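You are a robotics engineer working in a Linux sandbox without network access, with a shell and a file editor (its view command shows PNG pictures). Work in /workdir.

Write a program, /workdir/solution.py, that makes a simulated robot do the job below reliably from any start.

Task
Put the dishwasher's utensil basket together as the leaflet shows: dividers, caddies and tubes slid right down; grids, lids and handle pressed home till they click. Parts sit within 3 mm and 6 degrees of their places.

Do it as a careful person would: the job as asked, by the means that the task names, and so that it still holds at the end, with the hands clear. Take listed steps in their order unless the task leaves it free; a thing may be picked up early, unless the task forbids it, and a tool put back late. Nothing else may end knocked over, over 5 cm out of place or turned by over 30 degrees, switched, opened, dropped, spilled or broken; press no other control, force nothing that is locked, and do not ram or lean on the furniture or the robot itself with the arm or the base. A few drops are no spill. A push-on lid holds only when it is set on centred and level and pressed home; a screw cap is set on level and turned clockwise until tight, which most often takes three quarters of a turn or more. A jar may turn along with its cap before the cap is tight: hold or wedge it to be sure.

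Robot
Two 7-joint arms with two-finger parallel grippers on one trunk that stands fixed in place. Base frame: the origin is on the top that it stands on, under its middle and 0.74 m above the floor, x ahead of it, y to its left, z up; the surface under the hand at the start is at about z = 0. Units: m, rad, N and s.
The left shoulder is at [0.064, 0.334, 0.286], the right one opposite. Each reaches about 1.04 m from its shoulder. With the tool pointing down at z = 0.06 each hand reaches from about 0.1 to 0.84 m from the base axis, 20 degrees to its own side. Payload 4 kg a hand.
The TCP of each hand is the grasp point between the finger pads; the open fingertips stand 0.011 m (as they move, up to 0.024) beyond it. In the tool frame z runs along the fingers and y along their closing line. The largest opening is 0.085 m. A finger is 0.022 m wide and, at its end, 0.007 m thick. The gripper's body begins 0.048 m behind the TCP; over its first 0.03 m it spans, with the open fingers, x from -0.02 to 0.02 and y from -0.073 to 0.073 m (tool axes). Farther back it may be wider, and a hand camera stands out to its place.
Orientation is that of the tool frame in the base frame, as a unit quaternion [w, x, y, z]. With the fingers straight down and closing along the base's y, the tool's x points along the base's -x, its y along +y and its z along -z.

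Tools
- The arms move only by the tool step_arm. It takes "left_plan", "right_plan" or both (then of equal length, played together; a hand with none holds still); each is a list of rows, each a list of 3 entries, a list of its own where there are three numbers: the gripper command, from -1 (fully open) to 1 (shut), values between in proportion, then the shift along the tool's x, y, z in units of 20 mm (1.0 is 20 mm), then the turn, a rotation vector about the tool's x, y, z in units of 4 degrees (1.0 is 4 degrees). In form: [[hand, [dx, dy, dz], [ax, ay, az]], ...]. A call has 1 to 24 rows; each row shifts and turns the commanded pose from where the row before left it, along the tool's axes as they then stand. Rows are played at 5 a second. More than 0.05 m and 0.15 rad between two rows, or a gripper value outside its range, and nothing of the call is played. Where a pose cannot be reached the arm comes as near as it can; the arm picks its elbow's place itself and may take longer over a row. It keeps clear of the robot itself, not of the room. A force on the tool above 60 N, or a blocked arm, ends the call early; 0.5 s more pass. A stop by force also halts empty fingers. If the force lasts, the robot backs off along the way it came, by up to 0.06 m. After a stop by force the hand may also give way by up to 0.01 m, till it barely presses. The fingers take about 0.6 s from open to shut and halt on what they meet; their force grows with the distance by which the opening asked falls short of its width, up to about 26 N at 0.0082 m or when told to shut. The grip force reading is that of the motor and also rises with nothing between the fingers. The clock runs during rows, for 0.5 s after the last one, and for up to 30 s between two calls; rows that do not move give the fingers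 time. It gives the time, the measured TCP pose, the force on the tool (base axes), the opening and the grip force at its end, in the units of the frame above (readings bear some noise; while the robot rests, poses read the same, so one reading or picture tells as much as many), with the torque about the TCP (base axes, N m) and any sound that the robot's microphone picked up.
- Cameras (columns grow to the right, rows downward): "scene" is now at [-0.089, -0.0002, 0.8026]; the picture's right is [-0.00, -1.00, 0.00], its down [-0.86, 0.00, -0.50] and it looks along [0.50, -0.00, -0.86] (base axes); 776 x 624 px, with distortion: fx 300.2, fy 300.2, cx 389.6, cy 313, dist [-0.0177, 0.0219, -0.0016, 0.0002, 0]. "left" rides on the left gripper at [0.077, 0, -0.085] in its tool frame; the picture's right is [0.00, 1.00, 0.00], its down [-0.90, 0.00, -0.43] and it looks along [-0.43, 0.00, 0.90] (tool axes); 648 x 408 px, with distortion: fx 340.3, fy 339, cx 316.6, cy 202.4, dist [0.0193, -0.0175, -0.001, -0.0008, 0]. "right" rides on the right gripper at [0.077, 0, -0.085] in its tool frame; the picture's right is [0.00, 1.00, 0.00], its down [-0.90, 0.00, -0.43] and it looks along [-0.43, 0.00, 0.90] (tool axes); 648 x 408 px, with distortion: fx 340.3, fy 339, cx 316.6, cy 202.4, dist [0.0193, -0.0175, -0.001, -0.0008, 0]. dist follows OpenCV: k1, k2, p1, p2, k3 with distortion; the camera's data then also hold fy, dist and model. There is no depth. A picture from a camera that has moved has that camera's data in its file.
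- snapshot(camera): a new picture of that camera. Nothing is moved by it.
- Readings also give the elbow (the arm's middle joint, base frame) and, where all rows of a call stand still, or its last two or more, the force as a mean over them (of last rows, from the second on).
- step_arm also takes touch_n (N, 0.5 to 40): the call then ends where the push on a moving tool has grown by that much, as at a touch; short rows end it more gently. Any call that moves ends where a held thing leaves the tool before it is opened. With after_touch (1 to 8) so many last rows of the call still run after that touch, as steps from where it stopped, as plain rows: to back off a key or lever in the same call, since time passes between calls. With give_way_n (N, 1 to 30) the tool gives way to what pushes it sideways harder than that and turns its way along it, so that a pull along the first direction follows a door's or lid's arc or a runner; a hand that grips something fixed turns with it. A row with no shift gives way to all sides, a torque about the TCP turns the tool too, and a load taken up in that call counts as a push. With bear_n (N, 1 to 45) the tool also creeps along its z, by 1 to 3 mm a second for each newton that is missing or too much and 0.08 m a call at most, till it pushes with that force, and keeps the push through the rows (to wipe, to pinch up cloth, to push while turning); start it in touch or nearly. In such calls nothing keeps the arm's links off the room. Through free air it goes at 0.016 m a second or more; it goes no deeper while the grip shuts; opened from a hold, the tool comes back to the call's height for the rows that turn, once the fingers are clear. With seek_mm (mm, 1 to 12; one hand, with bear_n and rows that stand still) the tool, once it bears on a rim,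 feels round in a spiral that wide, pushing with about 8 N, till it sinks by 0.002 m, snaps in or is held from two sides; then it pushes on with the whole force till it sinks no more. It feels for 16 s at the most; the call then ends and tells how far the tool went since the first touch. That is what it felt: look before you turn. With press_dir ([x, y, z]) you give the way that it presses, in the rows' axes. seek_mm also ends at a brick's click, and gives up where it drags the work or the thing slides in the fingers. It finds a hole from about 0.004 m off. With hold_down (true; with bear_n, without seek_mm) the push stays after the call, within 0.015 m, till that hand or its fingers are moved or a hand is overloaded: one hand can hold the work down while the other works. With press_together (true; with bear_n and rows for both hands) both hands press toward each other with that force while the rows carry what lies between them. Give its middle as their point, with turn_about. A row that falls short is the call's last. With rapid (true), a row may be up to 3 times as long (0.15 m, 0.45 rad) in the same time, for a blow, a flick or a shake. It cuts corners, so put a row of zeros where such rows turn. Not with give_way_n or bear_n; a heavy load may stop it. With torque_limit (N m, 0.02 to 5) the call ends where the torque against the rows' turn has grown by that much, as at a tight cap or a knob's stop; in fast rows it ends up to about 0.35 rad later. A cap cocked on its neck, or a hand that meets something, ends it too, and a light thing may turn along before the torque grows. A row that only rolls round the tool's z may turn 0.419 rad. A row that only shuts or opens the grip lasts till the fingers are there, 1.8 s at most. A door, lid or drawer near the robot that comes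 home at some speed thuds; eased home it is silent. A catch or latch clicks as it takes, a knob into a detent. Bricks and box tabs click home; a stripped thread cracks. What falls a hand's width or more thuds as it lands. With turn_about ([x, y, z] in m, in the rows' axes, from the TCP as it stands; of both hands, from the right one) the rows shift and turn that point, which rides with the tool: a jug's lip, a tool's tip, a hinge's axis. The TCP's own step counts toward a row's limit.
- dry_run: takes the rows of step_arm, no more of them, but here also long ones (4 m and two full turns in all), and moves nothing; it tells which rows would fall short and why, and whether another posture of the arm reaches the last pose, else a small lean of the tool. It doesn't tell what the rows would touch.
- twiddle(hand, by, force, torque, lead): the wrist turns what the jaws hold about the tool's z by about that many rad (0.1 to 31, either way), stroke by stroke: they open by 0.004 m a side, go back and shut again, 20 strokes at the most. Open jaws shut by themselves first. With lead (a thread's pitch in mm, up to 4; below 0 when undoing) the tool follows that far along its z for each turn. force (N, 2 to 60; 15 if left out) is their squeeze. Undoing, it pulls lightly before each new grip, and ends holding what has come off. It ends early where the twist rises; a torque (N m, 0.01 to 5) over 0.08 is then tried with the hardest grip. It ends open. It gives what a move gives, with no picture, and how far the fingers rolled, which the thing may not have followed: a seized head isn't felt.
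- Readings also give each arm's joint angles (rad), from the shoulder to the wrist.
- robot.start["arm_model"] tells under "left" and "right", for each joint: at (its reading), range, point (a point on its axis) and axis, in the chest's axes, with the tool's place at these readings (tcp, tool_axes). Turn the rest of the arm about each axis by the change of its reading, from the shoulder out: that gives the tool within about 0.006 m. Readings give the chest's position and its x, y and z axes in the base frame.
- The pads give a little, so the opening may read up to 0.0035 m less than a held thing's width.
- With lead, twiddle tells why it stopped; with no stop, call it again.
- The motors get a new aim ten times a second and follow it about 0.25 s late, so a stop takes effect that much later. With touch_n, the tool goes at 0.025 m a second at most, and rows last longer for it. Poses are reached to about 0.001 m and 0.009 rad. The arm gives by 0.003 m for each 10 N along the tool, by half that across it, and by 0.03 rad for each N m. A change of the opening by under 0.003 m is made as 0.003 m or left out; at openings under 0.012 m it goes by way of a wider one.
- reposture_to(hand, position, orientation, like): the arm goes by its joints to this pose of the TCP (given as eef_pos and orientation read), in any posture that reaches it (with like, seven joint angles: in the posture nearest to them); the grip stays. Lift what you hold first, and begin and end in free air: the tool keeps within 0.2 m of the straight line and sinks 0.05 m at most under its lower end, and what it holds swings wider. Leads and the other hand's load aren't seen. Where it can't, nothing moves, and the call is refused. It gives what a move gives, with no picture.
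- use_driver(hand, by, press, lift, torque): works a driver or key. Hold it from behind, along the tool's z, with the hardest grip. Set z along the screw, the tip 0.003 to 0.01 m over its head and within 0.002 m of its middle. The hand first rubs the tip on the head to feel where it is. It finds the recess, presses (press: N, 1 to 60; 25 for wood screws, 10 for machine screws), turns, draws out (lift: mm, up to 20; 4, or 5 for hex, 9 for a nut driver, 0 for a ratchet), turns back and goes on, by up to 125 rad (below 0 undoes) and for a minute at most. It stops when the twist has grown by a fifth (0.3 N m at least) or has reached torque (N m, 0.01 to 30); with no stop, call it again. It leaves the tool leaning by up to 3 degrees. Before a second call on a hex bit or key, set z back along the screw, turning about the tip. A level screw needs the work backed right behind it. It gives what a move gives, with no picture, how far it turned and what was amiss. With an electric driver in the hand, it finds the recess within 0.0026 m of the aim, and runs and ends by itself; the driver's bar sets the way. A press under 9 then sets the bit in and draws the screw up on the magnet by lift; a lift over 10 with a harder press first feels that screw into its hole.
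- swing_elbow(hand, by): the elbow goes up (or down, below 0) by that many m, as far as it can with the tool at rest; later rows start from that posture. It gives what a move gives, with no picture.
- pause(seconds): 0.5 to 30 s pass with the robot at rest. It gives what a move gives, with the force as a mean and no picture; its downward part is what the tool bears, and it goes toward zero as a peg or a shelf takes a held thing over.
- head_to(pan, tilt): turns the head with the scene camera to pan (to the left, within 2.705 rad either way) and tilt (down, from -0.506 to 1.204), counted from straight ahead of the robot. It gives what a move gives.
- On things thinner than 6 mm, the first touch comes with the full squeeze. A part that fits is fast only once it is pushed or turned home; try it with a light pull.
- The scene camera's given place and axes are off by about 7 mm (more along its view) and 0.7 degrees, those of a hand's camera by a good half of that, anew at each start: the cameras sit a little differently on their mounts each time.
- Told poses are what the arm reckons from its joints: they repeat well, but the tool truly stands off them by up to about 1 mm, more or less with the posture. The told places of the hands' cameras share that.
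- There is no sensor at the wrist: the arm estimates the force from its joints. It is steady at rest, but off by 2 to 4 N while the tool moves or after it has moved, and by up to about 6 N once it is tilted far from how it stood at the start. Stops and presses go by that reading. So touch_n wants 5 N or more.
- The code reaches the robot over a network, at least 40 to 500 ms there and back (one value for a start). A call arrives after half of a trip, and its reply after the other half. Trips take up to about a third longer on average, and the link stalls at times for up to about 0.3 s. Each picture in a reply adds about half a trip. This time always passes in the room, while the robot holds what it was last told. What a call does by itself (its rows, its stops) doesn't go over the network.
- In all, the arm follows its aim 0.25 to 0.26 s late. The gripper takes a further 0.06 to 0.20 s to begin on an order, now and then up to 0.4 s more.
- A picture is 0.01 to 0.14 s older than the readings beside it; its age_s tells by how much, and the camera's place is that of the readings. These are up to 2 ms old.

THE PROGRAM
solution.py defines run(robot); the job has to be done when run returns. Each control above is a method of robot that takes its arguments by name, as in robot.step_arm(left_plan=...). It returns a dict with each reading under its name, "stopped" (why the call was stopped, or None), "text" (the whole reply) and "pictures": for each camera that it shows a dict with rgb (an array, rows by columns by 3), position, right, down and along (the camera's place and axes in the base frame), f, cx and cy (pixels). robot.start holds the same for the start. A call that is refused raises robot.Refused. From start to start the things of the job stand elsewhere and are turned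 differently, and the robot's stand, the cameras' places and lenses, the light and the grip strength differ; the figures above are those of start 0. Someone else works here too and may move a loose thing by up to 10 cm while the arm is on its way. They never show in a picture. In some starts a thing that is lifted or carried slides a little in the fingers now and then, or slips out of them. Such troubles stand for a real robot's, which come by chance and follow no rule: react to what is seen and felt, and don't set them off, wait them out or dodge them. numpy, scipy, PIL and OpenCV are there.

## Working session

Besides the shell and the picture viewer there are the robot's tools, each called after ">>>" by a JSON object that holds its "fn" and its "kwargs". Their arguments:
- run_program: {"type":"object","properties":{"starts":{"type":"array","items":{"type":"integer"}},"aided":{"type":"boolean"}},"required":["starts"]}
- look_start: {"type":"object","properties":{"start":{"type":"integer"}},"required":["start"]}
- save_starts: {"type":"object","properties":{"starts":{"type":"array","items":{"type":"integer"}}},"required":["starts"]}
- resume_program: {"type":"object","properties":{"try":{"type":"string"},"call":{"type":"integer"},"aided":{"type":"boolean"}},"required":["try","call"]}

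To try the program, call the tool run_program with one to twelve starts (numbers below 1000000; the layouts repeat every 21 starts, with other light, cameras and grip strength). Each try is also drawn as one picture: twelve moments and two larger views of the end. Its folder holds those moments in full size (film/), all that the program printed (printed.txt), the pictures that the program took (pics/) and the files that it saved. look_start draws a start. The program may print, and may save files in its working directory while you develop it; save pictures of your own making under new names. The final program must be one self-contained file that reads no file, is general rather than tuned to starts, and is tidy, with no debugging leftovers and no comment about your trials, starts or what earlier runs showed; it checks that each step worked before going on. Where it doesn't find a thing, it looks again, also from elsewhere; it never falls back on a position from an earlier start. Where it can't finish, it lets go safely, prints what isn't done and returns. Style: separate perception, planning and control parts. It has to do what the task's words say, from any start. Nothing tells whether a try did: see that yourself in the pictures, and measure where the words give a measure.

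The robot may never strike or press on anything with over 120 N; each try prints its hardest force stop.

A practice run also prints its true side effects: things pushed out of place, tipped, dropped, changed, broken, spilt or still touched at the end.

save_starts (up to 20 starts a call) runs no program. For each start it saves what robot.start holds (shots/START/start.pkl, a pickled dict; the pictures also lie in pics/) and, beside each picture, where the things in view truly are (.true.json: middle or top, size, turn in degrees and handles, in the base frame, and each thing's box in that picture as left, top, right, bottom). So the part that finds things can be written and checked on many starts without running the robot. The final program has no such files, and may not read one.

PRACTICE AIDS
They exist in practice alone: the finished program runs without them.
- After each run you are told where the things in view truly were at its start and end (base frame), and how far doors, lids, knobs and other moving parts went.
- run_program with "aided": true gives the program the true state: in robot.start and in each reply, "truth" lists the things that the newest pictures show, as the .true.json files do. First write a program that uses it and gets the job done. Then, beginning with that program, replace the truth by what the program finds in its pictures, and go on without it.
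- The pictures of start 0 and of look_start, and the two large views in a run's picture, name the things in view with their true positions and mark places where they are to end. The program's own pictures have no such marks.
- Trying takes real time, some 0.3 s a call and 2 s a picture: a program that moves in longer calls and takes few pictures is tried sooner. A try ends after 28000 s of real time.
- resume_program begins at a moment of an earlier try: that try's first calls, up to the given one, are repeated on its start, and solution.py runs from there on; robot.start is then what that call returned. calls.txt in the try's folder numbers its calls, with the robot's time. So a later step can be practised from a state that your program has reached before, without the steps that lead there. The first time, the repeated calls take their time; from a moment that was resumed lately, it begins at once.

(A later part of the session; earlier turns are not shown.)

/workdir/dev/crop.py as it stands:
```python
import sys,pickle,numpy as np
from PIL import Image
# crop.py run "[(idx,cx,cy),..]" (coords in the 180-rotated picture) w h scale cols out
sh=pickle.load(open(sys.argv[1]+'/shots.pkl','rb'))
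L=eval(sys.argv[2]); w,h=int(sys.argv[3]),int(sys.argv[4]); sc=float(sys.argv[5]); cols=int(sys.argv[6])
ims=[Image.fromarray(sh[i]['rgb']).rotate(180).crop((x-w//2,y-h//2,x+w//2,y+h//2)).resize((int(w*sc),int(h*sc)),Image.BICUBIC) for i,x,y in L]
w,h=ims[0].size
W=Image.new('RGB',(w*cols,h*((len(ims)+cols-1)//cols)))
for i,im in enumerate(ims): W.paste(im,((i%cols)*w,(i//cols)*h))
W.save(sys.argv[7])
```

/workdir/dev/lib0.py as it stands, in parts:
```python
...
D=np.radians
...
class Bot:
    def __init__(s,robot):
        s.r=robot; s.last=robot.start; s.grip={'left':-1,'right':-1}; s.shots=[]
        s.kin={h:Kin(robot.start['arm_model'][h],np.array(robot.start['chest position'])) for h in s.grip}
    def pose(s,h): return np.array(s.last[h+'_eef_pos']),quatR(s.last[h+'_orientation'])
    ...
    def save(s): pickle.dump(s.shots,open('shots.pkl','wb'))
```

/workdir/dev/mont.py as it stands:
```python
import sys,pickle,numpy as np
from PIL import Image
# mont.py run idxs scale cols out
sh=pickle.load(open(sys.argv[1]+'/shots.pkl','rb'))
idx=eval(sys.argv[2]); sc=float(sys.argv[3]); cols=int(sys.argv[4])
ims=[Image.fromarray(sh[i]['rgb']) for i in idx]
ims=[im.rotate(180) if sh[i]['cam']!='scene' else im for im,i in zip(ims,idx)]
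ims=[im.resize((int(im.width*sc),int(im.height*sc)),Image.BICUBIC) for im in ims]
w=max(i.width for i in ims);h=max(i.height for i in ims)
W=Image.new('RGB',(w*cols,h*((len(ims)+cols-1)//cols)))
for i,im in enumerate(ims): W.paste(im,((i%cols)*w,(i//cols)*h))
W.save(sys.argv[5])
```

View /workdir/view/a.png

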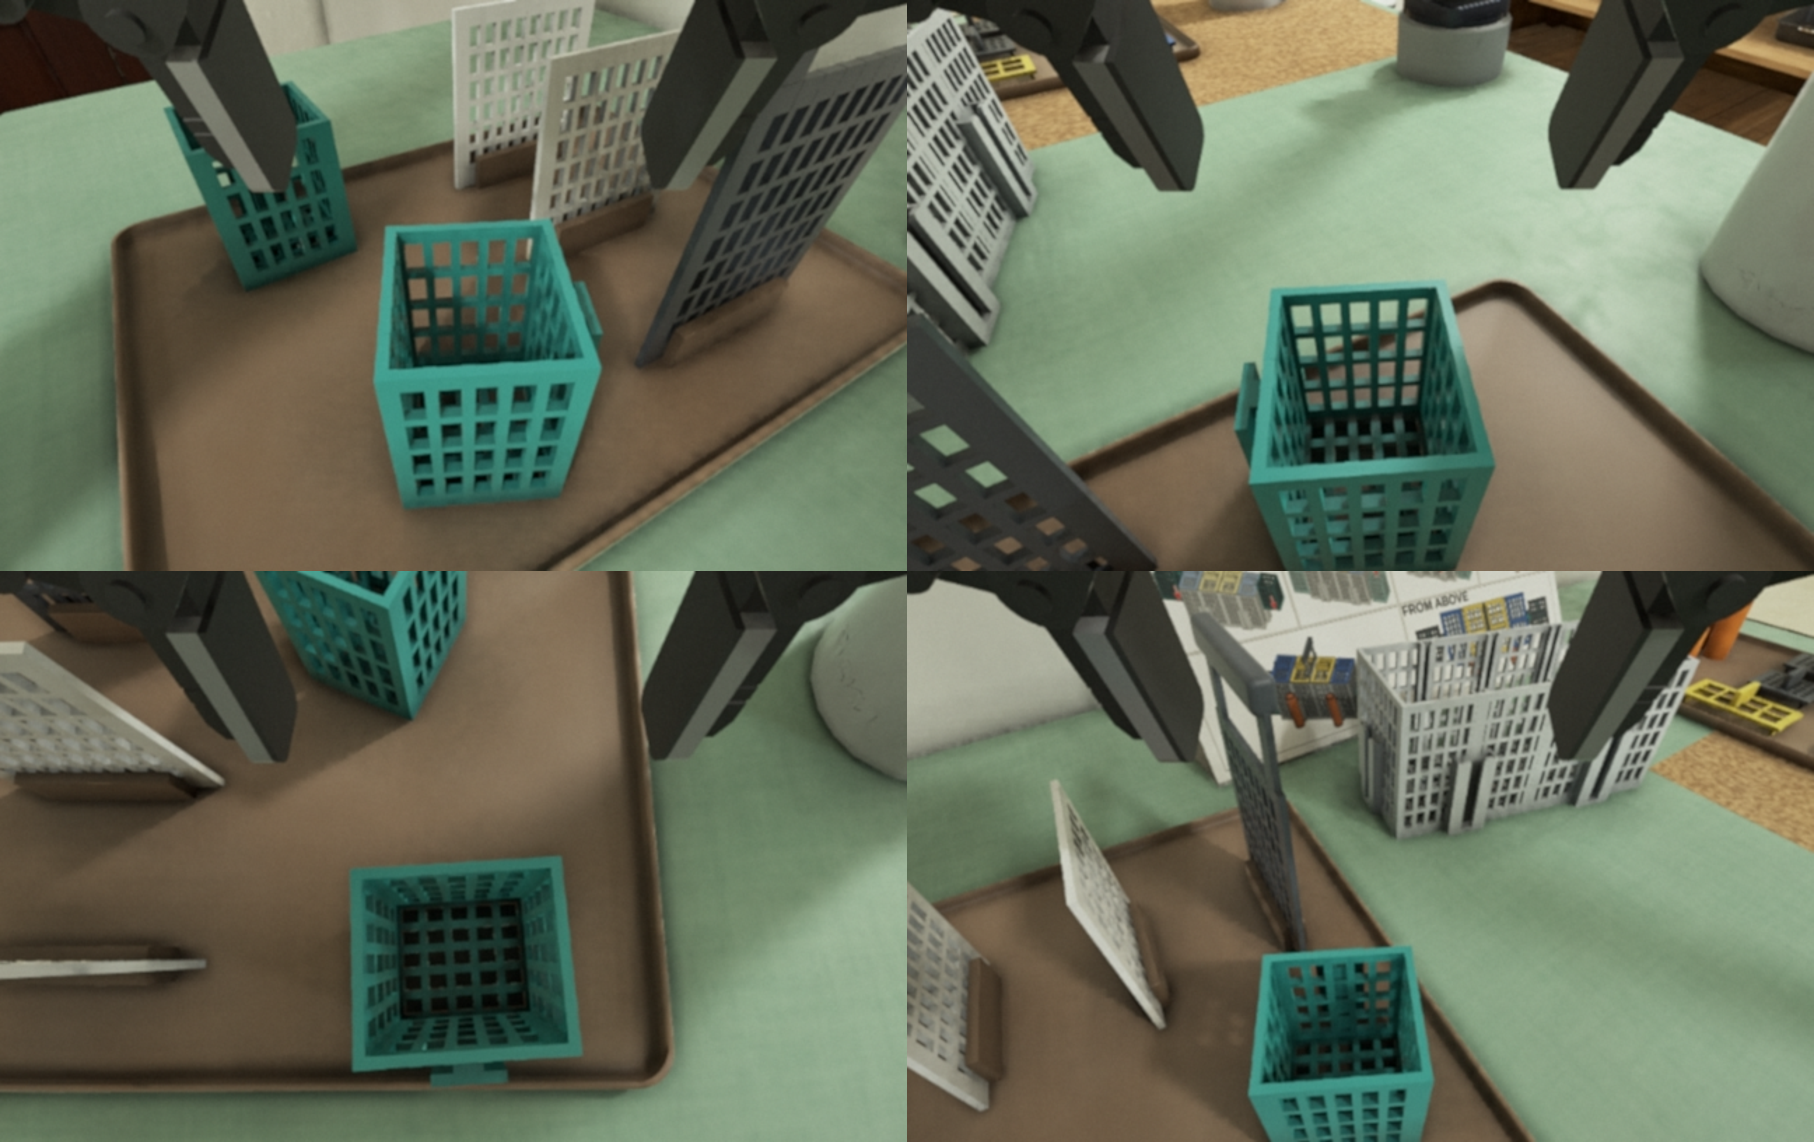

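View /workdir/view/b.png

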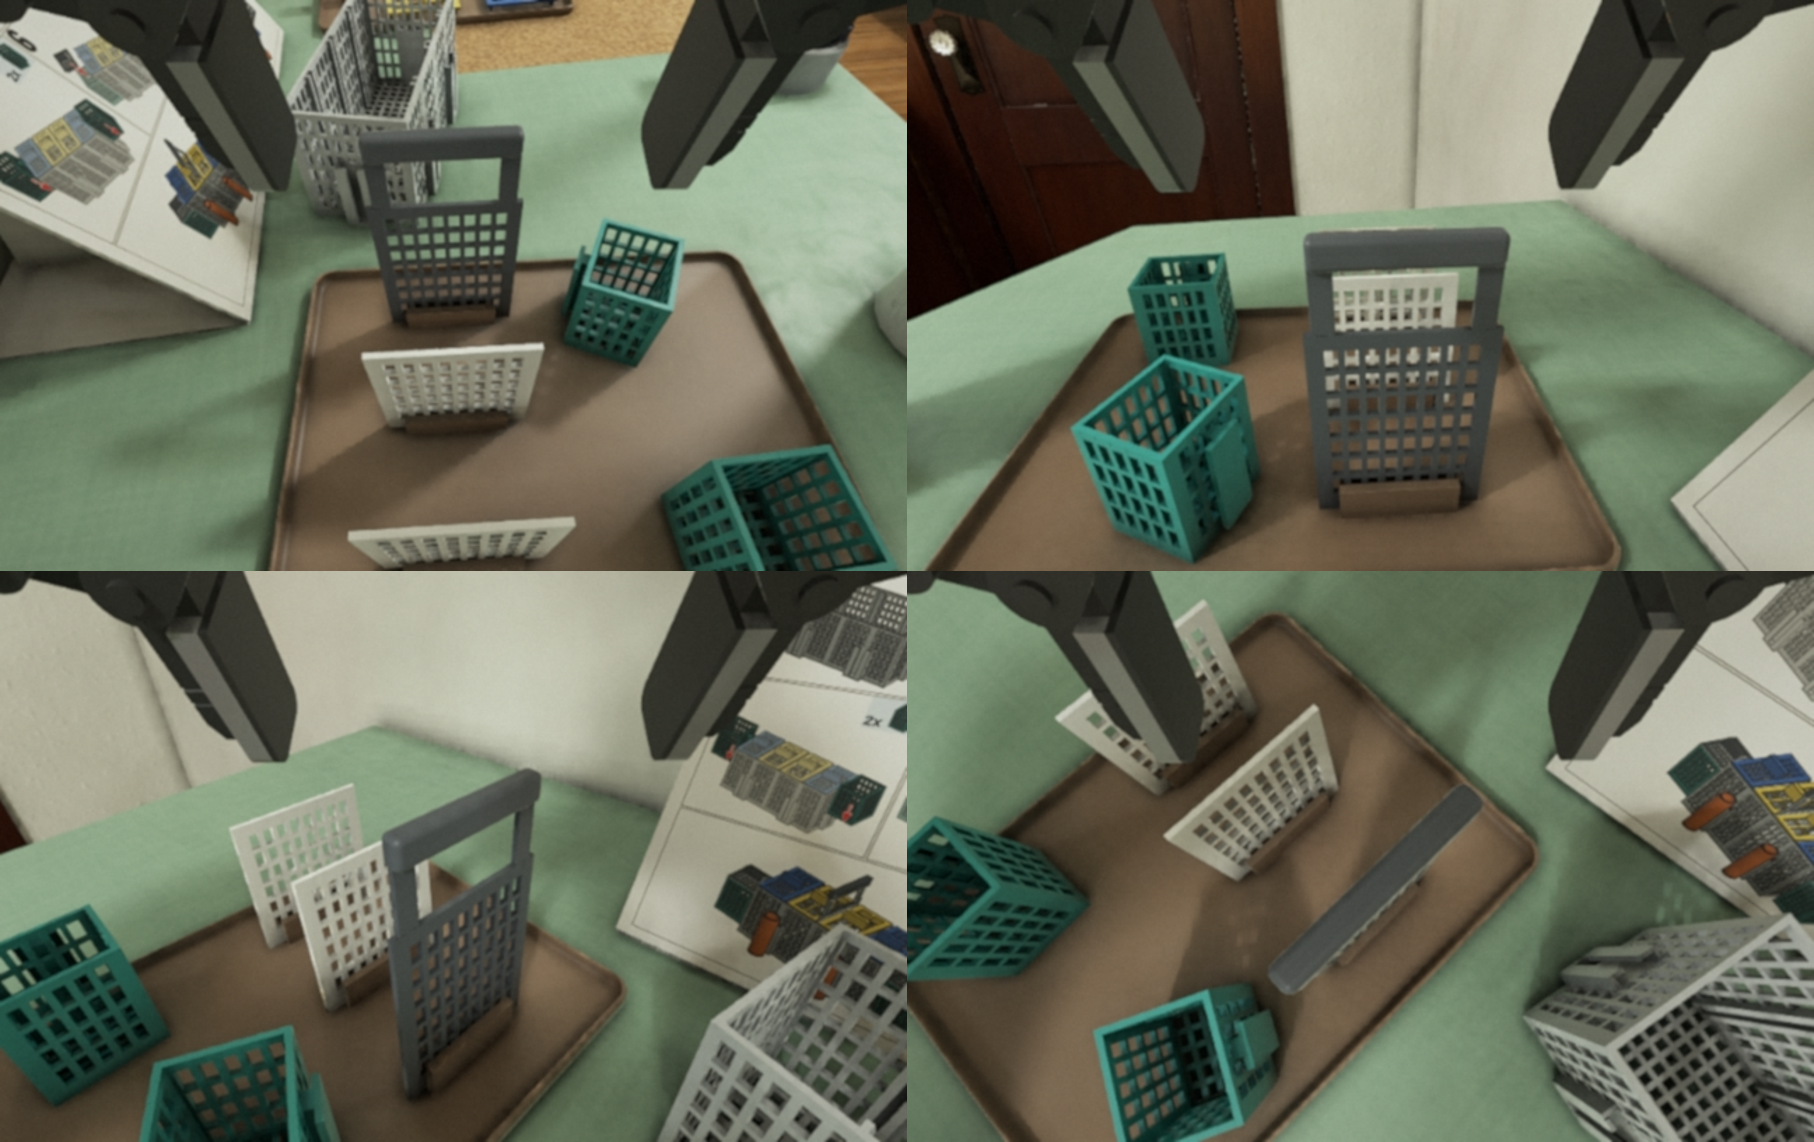

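View /workdir/view/c.png

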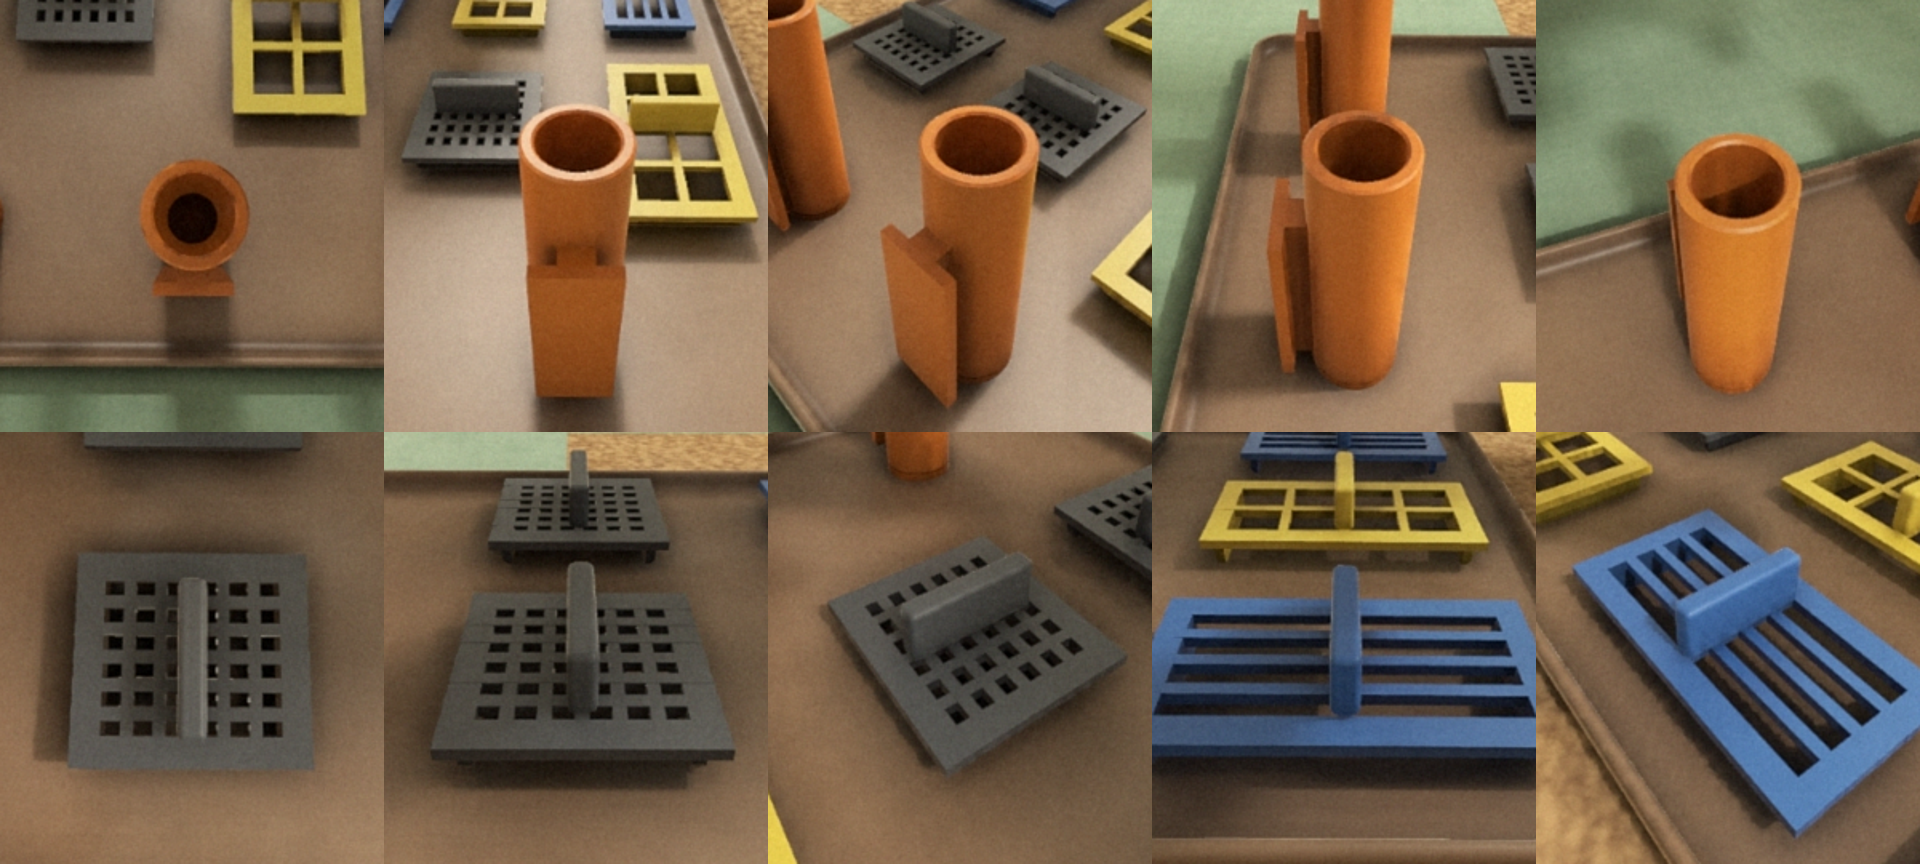

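```bash
cd /workdir; mkdir -p dev/src
cat > dev/src/a_geometry.py <<'E'
import numpy as np
import cv2
from scipy.spatial.transform import Rotation

MM = 0.001
DEG = np.pi / 180
UP = np.array([0.0, 0.0, 1.0])


# ======================================================================
# Geometry
# ======================================================================

def rotation(vector):
    return cv2.Rodrigues(np.asarray(vector, float))[0]


def rotation_vector(matrix):
    return Rotation.from_matrix(matrix[:3, :3]).as_rotvec()


def frame(position=(0, 0, 0), axes=None):
    pose = np.eye(4)
    pose[:3, 3] = position
    if axes is not None:
        pose[:3, :3] = axes
    return pose


def shift(x=0.0, y=0.0, z=0.0):
    return frame((x, y, z))


def turn(x=0.0, y=0.0, z=0.0):
    return frame(axes=rotation((x, y, z)))


def inverse(pose):
    return frame(-pose[:3, :3].T @ pose[:3, 3], pose[:3, :3].T)


def apply(pose, points):
    return np.asarray(points) @ pose[:3, :3].T + pose[:3, 3]


def nudge(pose, twist):
    """The pose shifted and turned about its own origin, along the outer axes."""
    return frame(pose[:3, 3] + twist[:3], rotation(twist[3:]) @ pose[:3, :3])


def twist_between(start, end):
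    return np.r_[end[:3, 3] - start[:3, 3], rotation_vector(end[:3, :3] @ start[:3, :3].T)]


def gap_between(start, end):
    twist = twist_between(start, end)
    return np.linalg.norm(twist[:3]), np.linalg.norm(twist[3:])


def heading(pose):
    return np.arctan2(pose[1, 0], pose[0, 0])


def wrap(angle):
    return (angle + np.pi) % (2 * np.pi) - np.pi


def unit(vectors):
    vectors = np.asarray(vectors, float)
    return vectors / np.maximum(np.linalg.norm(vectors, axis=-1, keepdims=True), 1e-12)


def squared_up(matrix):
    left, _, right = np.linalg.svd(matrix)
    return left @ right


def ray_spans(origin, rays, boxes):
    """Where each ray enters and leaves each box, in multiples of the ray."""
    rays = np.where(np.abs(rays) < 1e-9, 1e-9, rays).astype(np.float32)
    corners = (boxes - origin).astype(np.float32)
    enter, leave = None, None
    for axis in range(3):
        low = corners[None, :, 0, axis] / rays[:, axis, None]
        high = corners[None, :, 1, axis] / rays[:, axis, None]
        near, far = np.minimum(low, high), np.maximum(low, high)
        enter = near if enter is None else np.maximum(enter, near)
        leave = far if leave is None else np.minimum(leave, far)
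    return enter, leave


def box_distance(points, boxes):
    """Signed distance of each point from the nearest of the boxes."""
    middle, half = boxes.mean(1), (boxes[:, 1] - boxes[:, 0]) / 2
    excess = np.abs(points[:, None] - middle) - half
    outside = np.linalg.norm(np.maximum(excess, 0), axis=2)
    return (outside + np.minimum(excess.max(2), 0)).min(1)
E
cat > dev/meas.py <<'E'
import sys,pickle; sys.path.insert(0,'/workdir/dev/src')
from a_geometry import *
from scipy.optimize import least_squares
from PIL import Image
def told(s): return frame(s['position'],squared_up(np.c_[s['right'],s['down'],s['along']]))
def proj(s,T,P):
    c=apply(inverse(T),P); x,y=c[...,0]/c[...,2],c[...,1]/c[...,2]
    k1,k2,p1,p2,k3=s['dist']; r=x*x+y*y; g=1+r*(k1+r*(k2+r*k3))
    return np.stack([s['f']*(x*g+2*p1*x*y+p2*(r+2*x*x))+s['cx'],s['fy']*(y*g+p1*(r+2*y*y)+2*p2*x*y)+s['cy']],-1)
def samp(img,uv): 
    return cv2.remap(img,uv[...,0].astype(np.float32),uv[...,1].astype(np.float32),cv2.INTER_CUBIC,borderMode=cv2.BORDER_CONSTANT)
def rect(s,T,B,axis,val,ra,rb,ppm=8,grid=10):
    """view of plane axis=val (mm) in body frame B; horizontal range ra, vertical rb (up)"""
    a,b=[i for i in range(3) if i!=axis]
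    A,Bv=np.meshgrid(np.arange(ra[0],ra[1],1/ppm),np.arange(rb[1],rb[0],-1/ppm))
    P=np.zeros(A.shape+(3,)); P[...,a]=A;P[...,b]=Bv;P[...,axis]=val
    im=samp(s['rgb'],proj(s,T,apply(B,P*MM))).copy()
    for v in range(int(np.ceil(ra[0])),int(ra[1])):
        x=int(round((v-ra[0])*ppm)); L=12 if v%10==0 else 8 if v%5==0 else 4
        im[:L,x]=(255,0,0)
        if v%grid==0:
            im[::6,x]=(255,0,0); cv2.putText(im,str(v),(x+2,24),0,0.4,(255,255,0),1)
    for v in range(int(np.ceil(rb[0]))+1,int(rb[1])+1):
        y=int(round((rb[1]-v)*ppm)); L=12 if v%10==0 else 8 if v%5==0 else 4
        im[y,:L]=(255,0,0)
        if v%grid==0:
            im[y,::6]=(255,0,0); cv2.putText(im,str(v),(14,y-2),0,0.4,(255,255,0),1)
    return im
def sheet(ims,cols,name):
    w=max(i.shape[1] for i in ims)+4
    rows=[ims[i:i+cols] for i in range(0,len(ims),cols)]
    W=Image.new('RGB',(max(sum(i.shape[1]+4 for i in r) for r in rows),sum(max(i.shape[0] for i in r)+4 for r in rows))); y=0
    for r in rows:
        x=0
        for im in r: W.paste(Image.fromarray(im),(x,y)); x+=im.shape[1]+4
        y+=max(i.shape[0] for i in r)+4
    W.save(name)
E
cat > dev/cal0.py <<'E'
from meas import *
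sh=pickle.load(open('/workdir/runs/004_start0/shots.pkl','rb'))
ids=list(range(0,11))+[12,13,15,16]
def rim(a,b,w):
    P=[];D=[];S=[]
    for k,(aa,bb) in enumerate(((a,b),(a-w,b-w))):
        for sg in (-1,1):
            for t in np.arange(-0.96,0.97,0.02):
                if k and min(abs(abs(t*97)-51),abs(t*97))<9: continue
                P.append([t*97,sg*bb,100]);D.append([1,0,0]);S.append(k)
            for t in np.arange(-0.96,0.97,0.04): P.append([sg*aa,t*40,100]);D.append([0,1,0]);S.append(k)
    return np.array(P)*MM,np.array(D,float),np.array(S)
B0=shift(0.424,0.058,0)@turn(z=-107*DEG)@shift(0,0.0035,0)
def poses(x,i,k):
    return nudge(told(sh[i])@nudge(np.eye(4),x[:6]),x[15+6*k:21+6*k]), nudge(B0,np.r_[x[6:8],x[8],0,0,x[9]])
x=np.zeros(15+6*len(ids)); x[10:13]=(102,45,3)
for it,rad in enumerate((12,3,2,2,1.5)):
    M=[]
    for k,i in enumerate(ids):
        s=sh[i];T,B=poses(x,i,k);P,Dr,S=rim(*x[10:13]);P=apply(B,P);Dr=Dr@B[:3,:3].T
        u=proj(s,T,P);t=unit(proj(s,T,P+Dr*MM)-u);n=t[:,::-1]*[1,-1]
        img=cv2.GaussianBlur(s['rgb'].astype(np.float32),(0,0),0.6)
        ok=(u[:,0]>15)&(u[:,0]<632)&(u[:,1]>8)&(u[:,1]<400)&~((u[:,1]>260)&((u[:,0]<205)|(u[:,0]>425)))&(apply(inverse(T),P)[:,2]>0.03)
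        o=np.arange(-16,16.01,0.25)
        pr=sum(samp(img,u[:,None]+n[:,None]*o[None,:,None]+t[:,None]*d) for d in (-2,-1,0,1,2))/5
        g=np.linalg.norm(pr[:,4:]-pr[:,:-4],axis=2);o=o[2:-2]
        c=np.zeros(len(u))
        if it==0:
            best=max(((np.minimum(g,20)[np.arange(len(u)),np.clip(np.round((n@[dx,dy]-o[0])*4).astype(int),0,len(o)-1)][ok].sum(),dx,dy) for dx in np.arange(-11,11,.5) for dy in np.arange(-11,11,.5)))
            print(i,best); c=n@best[1:]; r=2.5
        else: r=rad
        gg=np.where(np.abs(o-c[:,None])<=r,g,0); j=gg.argmax(1); pk=gg.max(1)
        ok&=(pk>5)&(np.abs(o[j]-c)<r-0.2)
        M.append((ok,u+n*o[j][:,None],n))
    def res(x,parts=False):
        R=[];P0=rim(*x[10:13])[0]
        for k,i in enumerate(ids):
            T,B=poses(x,i,k);ok,m,n=M[k]
            s=dict(sh[i]); s['f']*=1+x[13]; s['fy']*=1+x[13]
            R.append(((proj(s,T,apply(B,P0))-m)*n).sum(1)[ok])
        if parts: return R
        return np.r_[np.concatenate(R),(x[15:].reshape(-1,6)/[.0004,.0004,.0004,.001,.001,.001]).ravel(),x[14],x[13]/0.01]
    x=least_squares(res,x,loss='soft_l1',f_scale=0.7,x_scale=np.r_[[1e-3]*10,1,1,1,1e-3,1,[1e-3]*(6*len(ids))],max_nfev=12).x
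    print(np.round(x[:10]*1000,2),x[10:14].round(3),[round(float(np.median(abs(r))),2) for r in res(x,True)])
print(np.round(x[15:].reshape(-1,6)*1000,2))
pickle.dump(({i:poses(x,i,k)[0] for k,i in enumerate(ids)},poses(x,0,0)[1],nudge(np.eye(4),x[:6])),open('/workdir/dev/cal0.pkl','wb'))
E
cd dev; time python3 cal0.py
```

```text
0 (np.float32(8364.972), np.float64(-6.0), np.float64(-2.0))
1 (np.float32(5023.8574), np.float64(-1.5), np.float64(4.0))
2 (np.float32(7931.8726), np.float64(-3.0), np.float64(1.5))
3 (np.float32(5474.548), np.float64(-8.0), np.float64(5.5))
4 (np.float32(3837.33), np.float64(-8.0), np.float64(7.5))
5 (np.float32(8146.061), np.float64(-1.0), np.float64(3.5))
6 (np.float32(2929.789), np.float64(-0.5), np.float64(6.5))
7 (np.float32(2603.747), np.float64(-6.0), np.float64(10.5))
8 (np.float32(6462.848), np.float64(3.0), np.float64(6.0))
9 (np.float32(3062.158), np.float64(0.0), np.float64(-5.5))
10 (np.float32(3573.7114), np.float64(-2.0), np.float64(7.5))
12 (np.float32(3012.3838), np.float64(-11.0), np.float64(-7.5))
13 (np.float32(4027.1333), np.float64(-6.0), np.float64(10.5))
15 (np.float32(2018.2725), np.float64(7.5), np.float64(4.0))
16 (np.float32(4254.876), np.float64(2.5), np.float64(2.0))
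[ 0.98 -0.96 -0.32  1.48  1.17 -0.99 -1.33  0.22  1.14 -1.78] [102.046  44.876   3.073   0.   ] [0.28, 0.29, 0.46, 0.21, 0.2, 0.3, 0.16, 0.35, 0.44, 0.52, 0.51, 1.06, 0.33, 0.22, 0.31]
[ 0.84  0.13 -0.65  2.18  3.91  1.69 -2.06 -0.14  3.22 -4.7 ] [ 1.02151e+02  4.48770e+01  3.12300e+00 -1.10000e-02] [0.25, 0.16, 0.23, 0.18, 0.17, 0.31, 0.2, 0.4, 0.3, 0.6, 0.38, 0.57, 0.32, 0.23, 0.26]
[ 1.04 -1.4   1.38  0.42  3.39  3.12 -1.73 -0.13  0.11 -6.06] [1.01742e+02 4.47450e+01 3.12400e+00 2.00000e-03] [0.17, 0.17, 0.22, 0.13, 0.21, 0.25, 0.2, 0.15, 0.26, 0.64, 0.39, 0.66, 0.39, 0.16, 0.27]
[ 0.91 -0.71  3.51  3.93  4.47  3.63 -1.84 -0.15  0.23 -6.56] [ 1.01811e+02  4.47030e+01  3.12200e+00 -1.50000e-02] [0.25, 0.17, 0.26, 0.1, 0.2, 0.25, 0.13, 0.17, 0.25, 0.51, 0.35, 0.46, 0.29, 0.17, 0.26]
[ 0.86 -0.25  4.41  5.49  4.59  3.76 -1.6  -0.25  0.43 -6.59] [ 1.02247e+02  4.50640e+01  3.16600e+00 -1.40000e-02] [0.39, 0.15, 0.21, 0.13, 0.24, 0.23, 0.24, 0.23, 0.32, 0.62, 0.33, 0.66, 0.35, 0.19, 0.19]
[[ 0.52  0.05  1.65  0.03 -0.17 -0.32]
 [-0.66  0.82 -2.19 -0.06  0.58  1.43]
 [-1.63  0.11  1.24  0.61  3.69  0.08]
 [-0.4  -0.37 -1.73  0.15  0.22 -0.38]
 [ 0.89  1.19  0.06  0.15 -0.08  0.63]
 [-3.66 -1.36 -0.42  4.81 -0.15 -0.48]
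 [ 0.32  0.27 -0.04  0.05 -0.05  0.26]
 [ 0.31 -1.19 -0.08 -0.3  -0.12 -0.32]
 [ 0.67 -1.37 -1.14 -0.02 -0.13  0.2 ]
 [ 1.51 -2.1   1.08 -0.27 -0.7   0.67]
 [ 1.07  0.1  -3.41  1.23  0.53 -0.14]
 [ 2.45  0.54  0.84  0.1  -0.91 -0.45]
 [-2.32  0.11 -3.25  0.98  0.18 -0.27]
 [-4.33  0.08  2.93 -0.15  0.22  0.05]
 [-2.35 -1.93  0.15 -0.48  0.08  0.11]]
real	0m17.109s
user	0m22.400s
sys	0m0.267s
```

```bash
cd /workdir/dev; cat > ov0.py <<'E'
from meas import *
sh=pickle.load(open('/workdir/runs/004_start0/shots.pkl','rb'))
B0=shift(0.424,0.058,0)@turn(z=-107*DEG)@shift(0,0.0035,0)
ims=[]
for i in (0,2,1,3):
    s=sh[i]; ims.append(rect(s,told(s),B0,2,100,(-115,115),(-55,55),4,50))
sheet(ims,2,'../view/a.png')
E
python3 ov0.py
```

```text
(no output)
```

View /workdir/view/a.png

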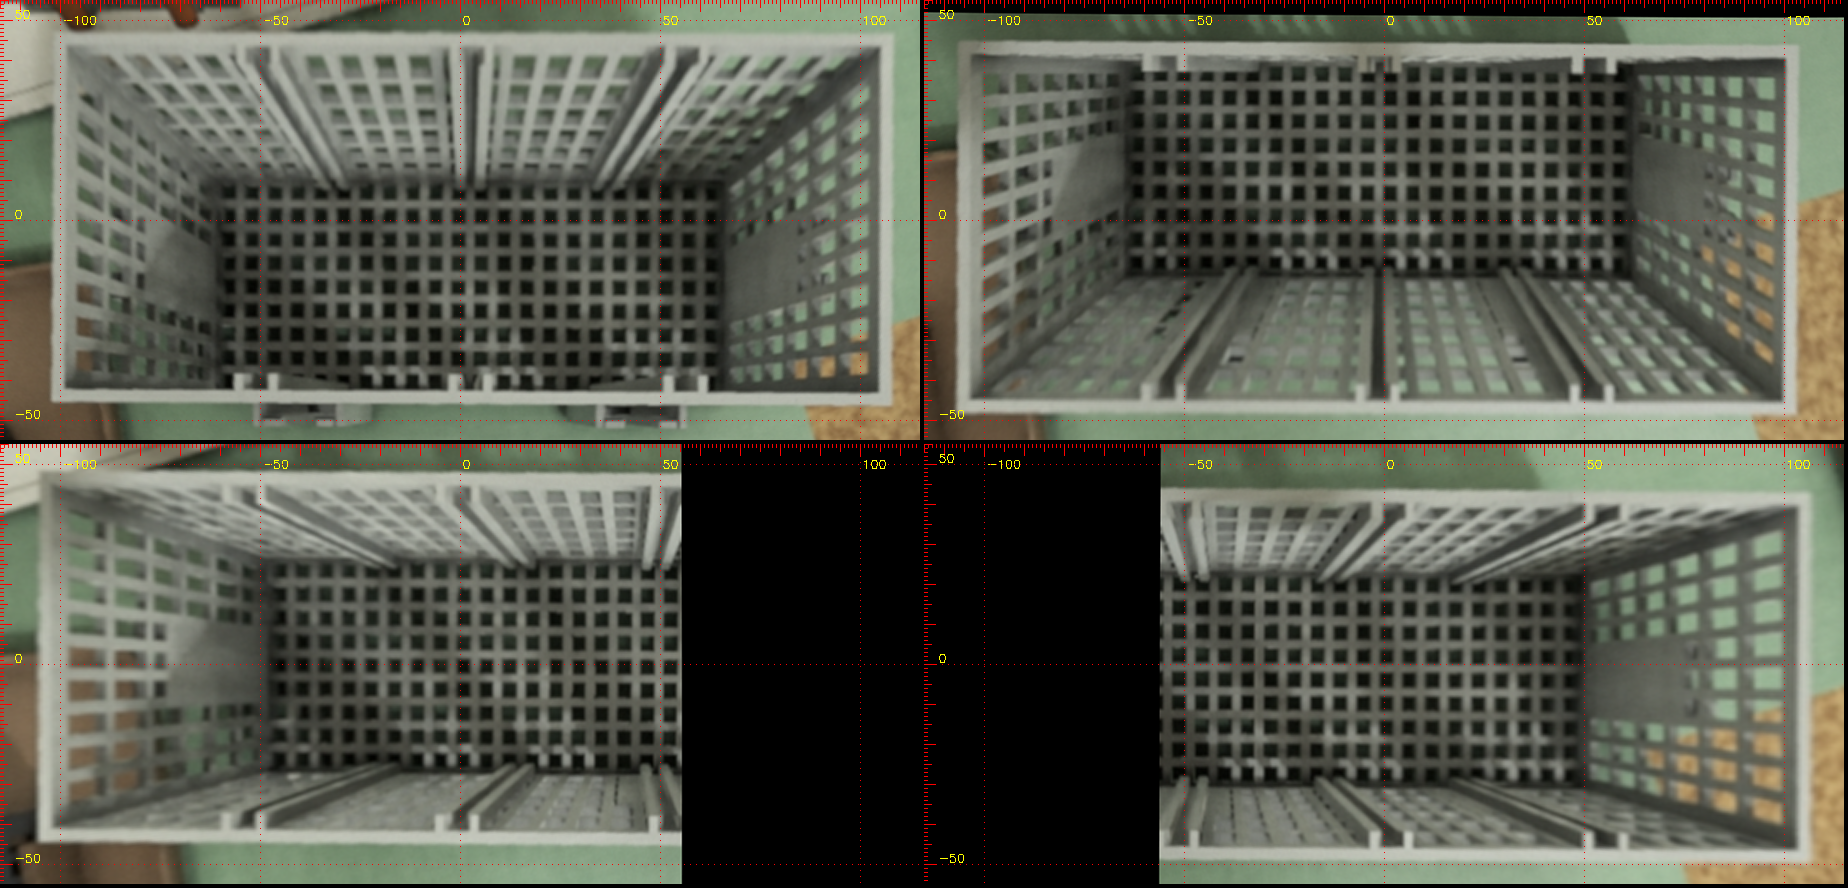

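```bash
cd /workdir/dev; python3 - <<'E'
s=open('cal0.py').read()
s=s.replace("for it,rad in enumerate((12,3,2,2,1.5)):","""import itertools
G=[]
for i in ids[:4]:
    g=cv2.GaussianBlur(sh[i]['rgb'].astype(np.float32).mean(2),(0,0),1.0); G.append(g)
def sc(d):
    x1=x.copy(); x1[:3]=np.array(d)*MM; tot=0
    for k in range(4):
        T,B=poses(x1,ids[k],k); s=sh[ids[k]]
        f=lambda a: samp(G[k],proj(s,T,apply(B,rim(102+a,45+a,0)[0]))[None])
        tot+=np.clip(f(-1.5)-np.maximum(f(1.5),f(-4.5)),-20,20).sum()
    return tot
best=max(itertools.product(range(-5,6),range(-5,6),range(0,9,2)),key=sc); print(best); x[:3]=np.array(best)*MM
for it,rad in enumerate((3,3,2,2,1.5)):""").replace("if it==0:","if 0:")
open('cal0.py','w').write(s)
E
time python3 cal0.py
```

```text
(2, -2, 4)
[ 1.46 -2.85  2.52 -7.25  2.82  3.43 -0.58 -0.1   0.52 -6.04] [1.01633e+02 4.50300e+01 3.07600e+00 1.10000e-02] [0.11, 0.16, 0.12, 0.11, 0.22, 0.25, 0.23, 0.14, 0.6, 0.16, 0.36, 0.18, 0.4, 0.3, 0.19]
[ 1.11 -2.55  2.68 -6.39  4.56  1.46 -0.61 -0.13  0.86 -4.39] [1.01663e+02 4.49860e+01 3.19000e+00 8.00000e-03] [0.14, 0.21, 0.18, 0.39, 0.23, 0.25, 0.28, 0.6, 0.56, 0.22, 0.27, 0.22, 0.26, 0.38, 0.18]
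[ 0.9  -2.31  2.81 -5.05  5.43  0.17 -0.55 -0.17  1.03 -2.89] [1.01772e+02 4.50070e+01 3.17400e+00 5.00000e-03] [0.13, 0.23, 0.13, 0.15, 0.22, 0.19, 0.24, 0.42, 0.55, 0.15, 0.24, 0.22, 0.25, 0.27, 0.21]
[ 0.87 -2.35  2.65 -5.39  5.57  0.41 -0.54 -0.15  1.07 -3.12] [1.01731e+02 4.50060e+01 3.14300e+00 6.00000e-03] [0.13, 0.16, 0.12, 0.12, 0.21, 0.2, 0.2, 0.37, 0.43, 0.14, 0.24, 0.16, 0.14, 0.3, 0.23]
[ 0.93 -2.47  2.49 -5.61  5.18  2.02 -0.61 -0.2   0.96 -4.81] [1.01742e+02 4.50260e+01 3.11200e+00 7.00000e-03] [0.13, 0.13, 0.16, 0.1, 0.17, 0.21, 0.2, 0.21, 0.32, 0.21, 0.22, 0.21, 0.15, 0.23, 0.23]
[[ 0.25  0.32 -0.01  0.2   0.3  -0.33]
 [-0.06 -0.16  0.01 -0.07 -0.07  0.24]
 [ 0.62 -0.07  0.02  0.16  0.17  0.17]
 [ 0.46  0.54  0.17  0.12 -0.15  0.7 ]
 [-0.05  0.09 -0.03  0.26  0.19  0.42]
 [-0.77 -0.23 -0.76 -4.55  0.51  0.91]
 [-0.09  0.07  0.14 -0.06  0.21  0.03]
 [-2.05  0.82  0.18  0.42  0.3  -0.01]
 [-2.96 -2.2   2.27 -0.88 -0.26 -8.07]
 [-0.28  0.06 -0.15 -0.01  0.31 -0.07]
 [ 0.06 -0.14 -0.06  0.93 -0.22 -0.53]
 [ 0.15  0.24 -0.18  0.23  0.   -0.  ]
 [ 0.41 -0.16  0.03  1.35  0.02 -0.83]
 [ 0.01 -1.5  -0.11 -0.12 -0.07 -0.05]
 [ 0.1   0.08 -0.01  0.1  -0.04  0.24]]
real	0m17.089s
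user	0m21.587s
sys	0m0.158s
```

```bash
cd /workdir/dev; cat > ov0.py <<'E'
from meas import *
sh=pickle.load(open('/workdir/runs/004_start0/shots.pkl','rb'))
T,B,M=pickle.load(open('cal0.pkl','rb'))
s3=pickle.load(open('/workdir/runs/003_start0/shots.pkl','rb'))
ims=[rect(s3[9],told(s3[9])@M,B,1,-45,(-106,106),(-3,103),5.5,50), rect(sh[5],T[5],B,0,-102,(-48,48),(-3,103),5.5,50),
 rect(sh[9],T[9],B,1,42,(-106,106),(-3,103),5.5,50),rect(sh[0],T[0],B,2,3,(-60,60),(-48,48),5.5,50)]
sheet(ims,2,'../view/a.png')
E
python3 ov0.py
```

```text
(no output)
```

View /workdir/view/a.png

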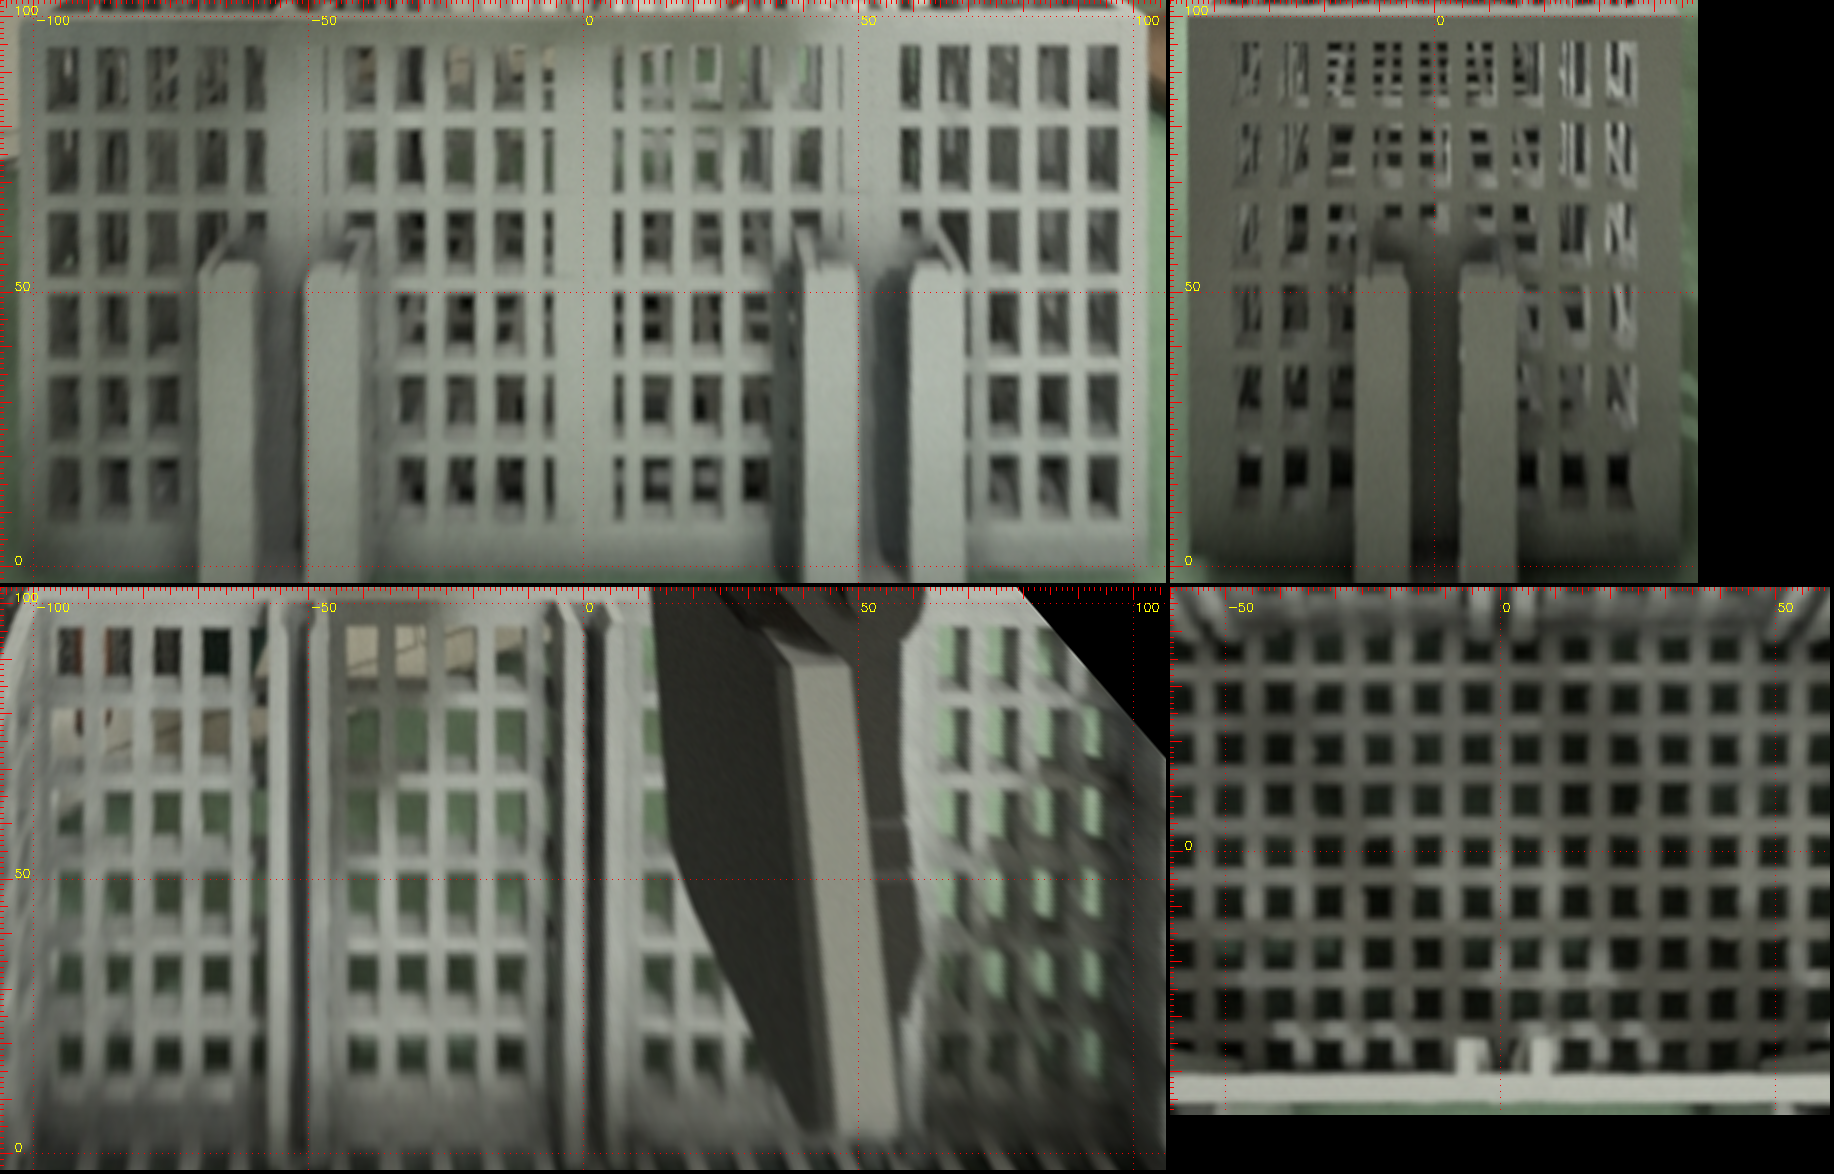

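```bash
cd /workdir/dev; cat > ov0.py <<'E'
from meas import *
sh=pickle.load(open('/workdir/runs/004_start0/shots.pkl','rb'))
T,B,M=pickle.load(open('cal0.pkl','rb'))
def tr(i,name,near):
    t=min((t for t in sh[i]['truth'] if t['name']==name),key=lambda t:np.hypot(t['centre'][0]-near[0],t['centre'][1]-near[1]))
    print(i,t)
    return shift(t['centre'][0],t['centre'][1],t['foot_top_z'][0]+0.0008)@turn(z=t['yaw']*DEG)
V=lambda i:(sh[i],told(sh[i])@M)
c=lambda i,n:tr(i,'side caddy',n)
ims=[rect(*V(29),tr(29,'basket handle',(0,0)),0,1.5,(-48,48),(-3,160),5.5,50),
rect(*V(27),tr(27,'basket divider',(0.4,0.33)),0,-1.5,(-48,48),(-3,100),5.5,50),
rect(*V(18),c(18,(0.28,0.28)),1,28,(-35,35),(-3,75),5.5,50),
rect(*V(22),c(22,(0.28,0.43)),2,70,(-35,35),(-35,35),5.5,50),
]
sheet(ims,4,'../view/a.png')
E
python3 ov0.py
```

```text
29 {'name': 'basket handle', 'centre': [0.402, 0.265, 0.082], 'size': [0.01, 0.083, 0.156], 'yaw': -96.0, 'tilt': 1, 'foot_top_z': [0.004, 0.16]}
27 {'name': 'basket divider', 'centre': [0.41, 0.342, 0.052], 'size': [0.003, 0.083, 0.096], 'yaw': -96.0, 'tilt': 1, 'foot_top_z': [0.004, 0.1]}
18 {'name': 'side caddy', 'centre': [0.297, 0.286, 0.039], 'size': [0.057, 0.056, 0.07], 'yaw': 149.0, 'tilt': 0, 'foot_top_z': [0.004, 0.074]}
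22 {'name': 'side caddy', 'centre': [0.276, 0.432, 0.039], 'size': [0.057, 0.056, 0.07], 'yaw': -92.0, 'tilt': 0, 'foot_top_z': [0.004, 0.074]}
```

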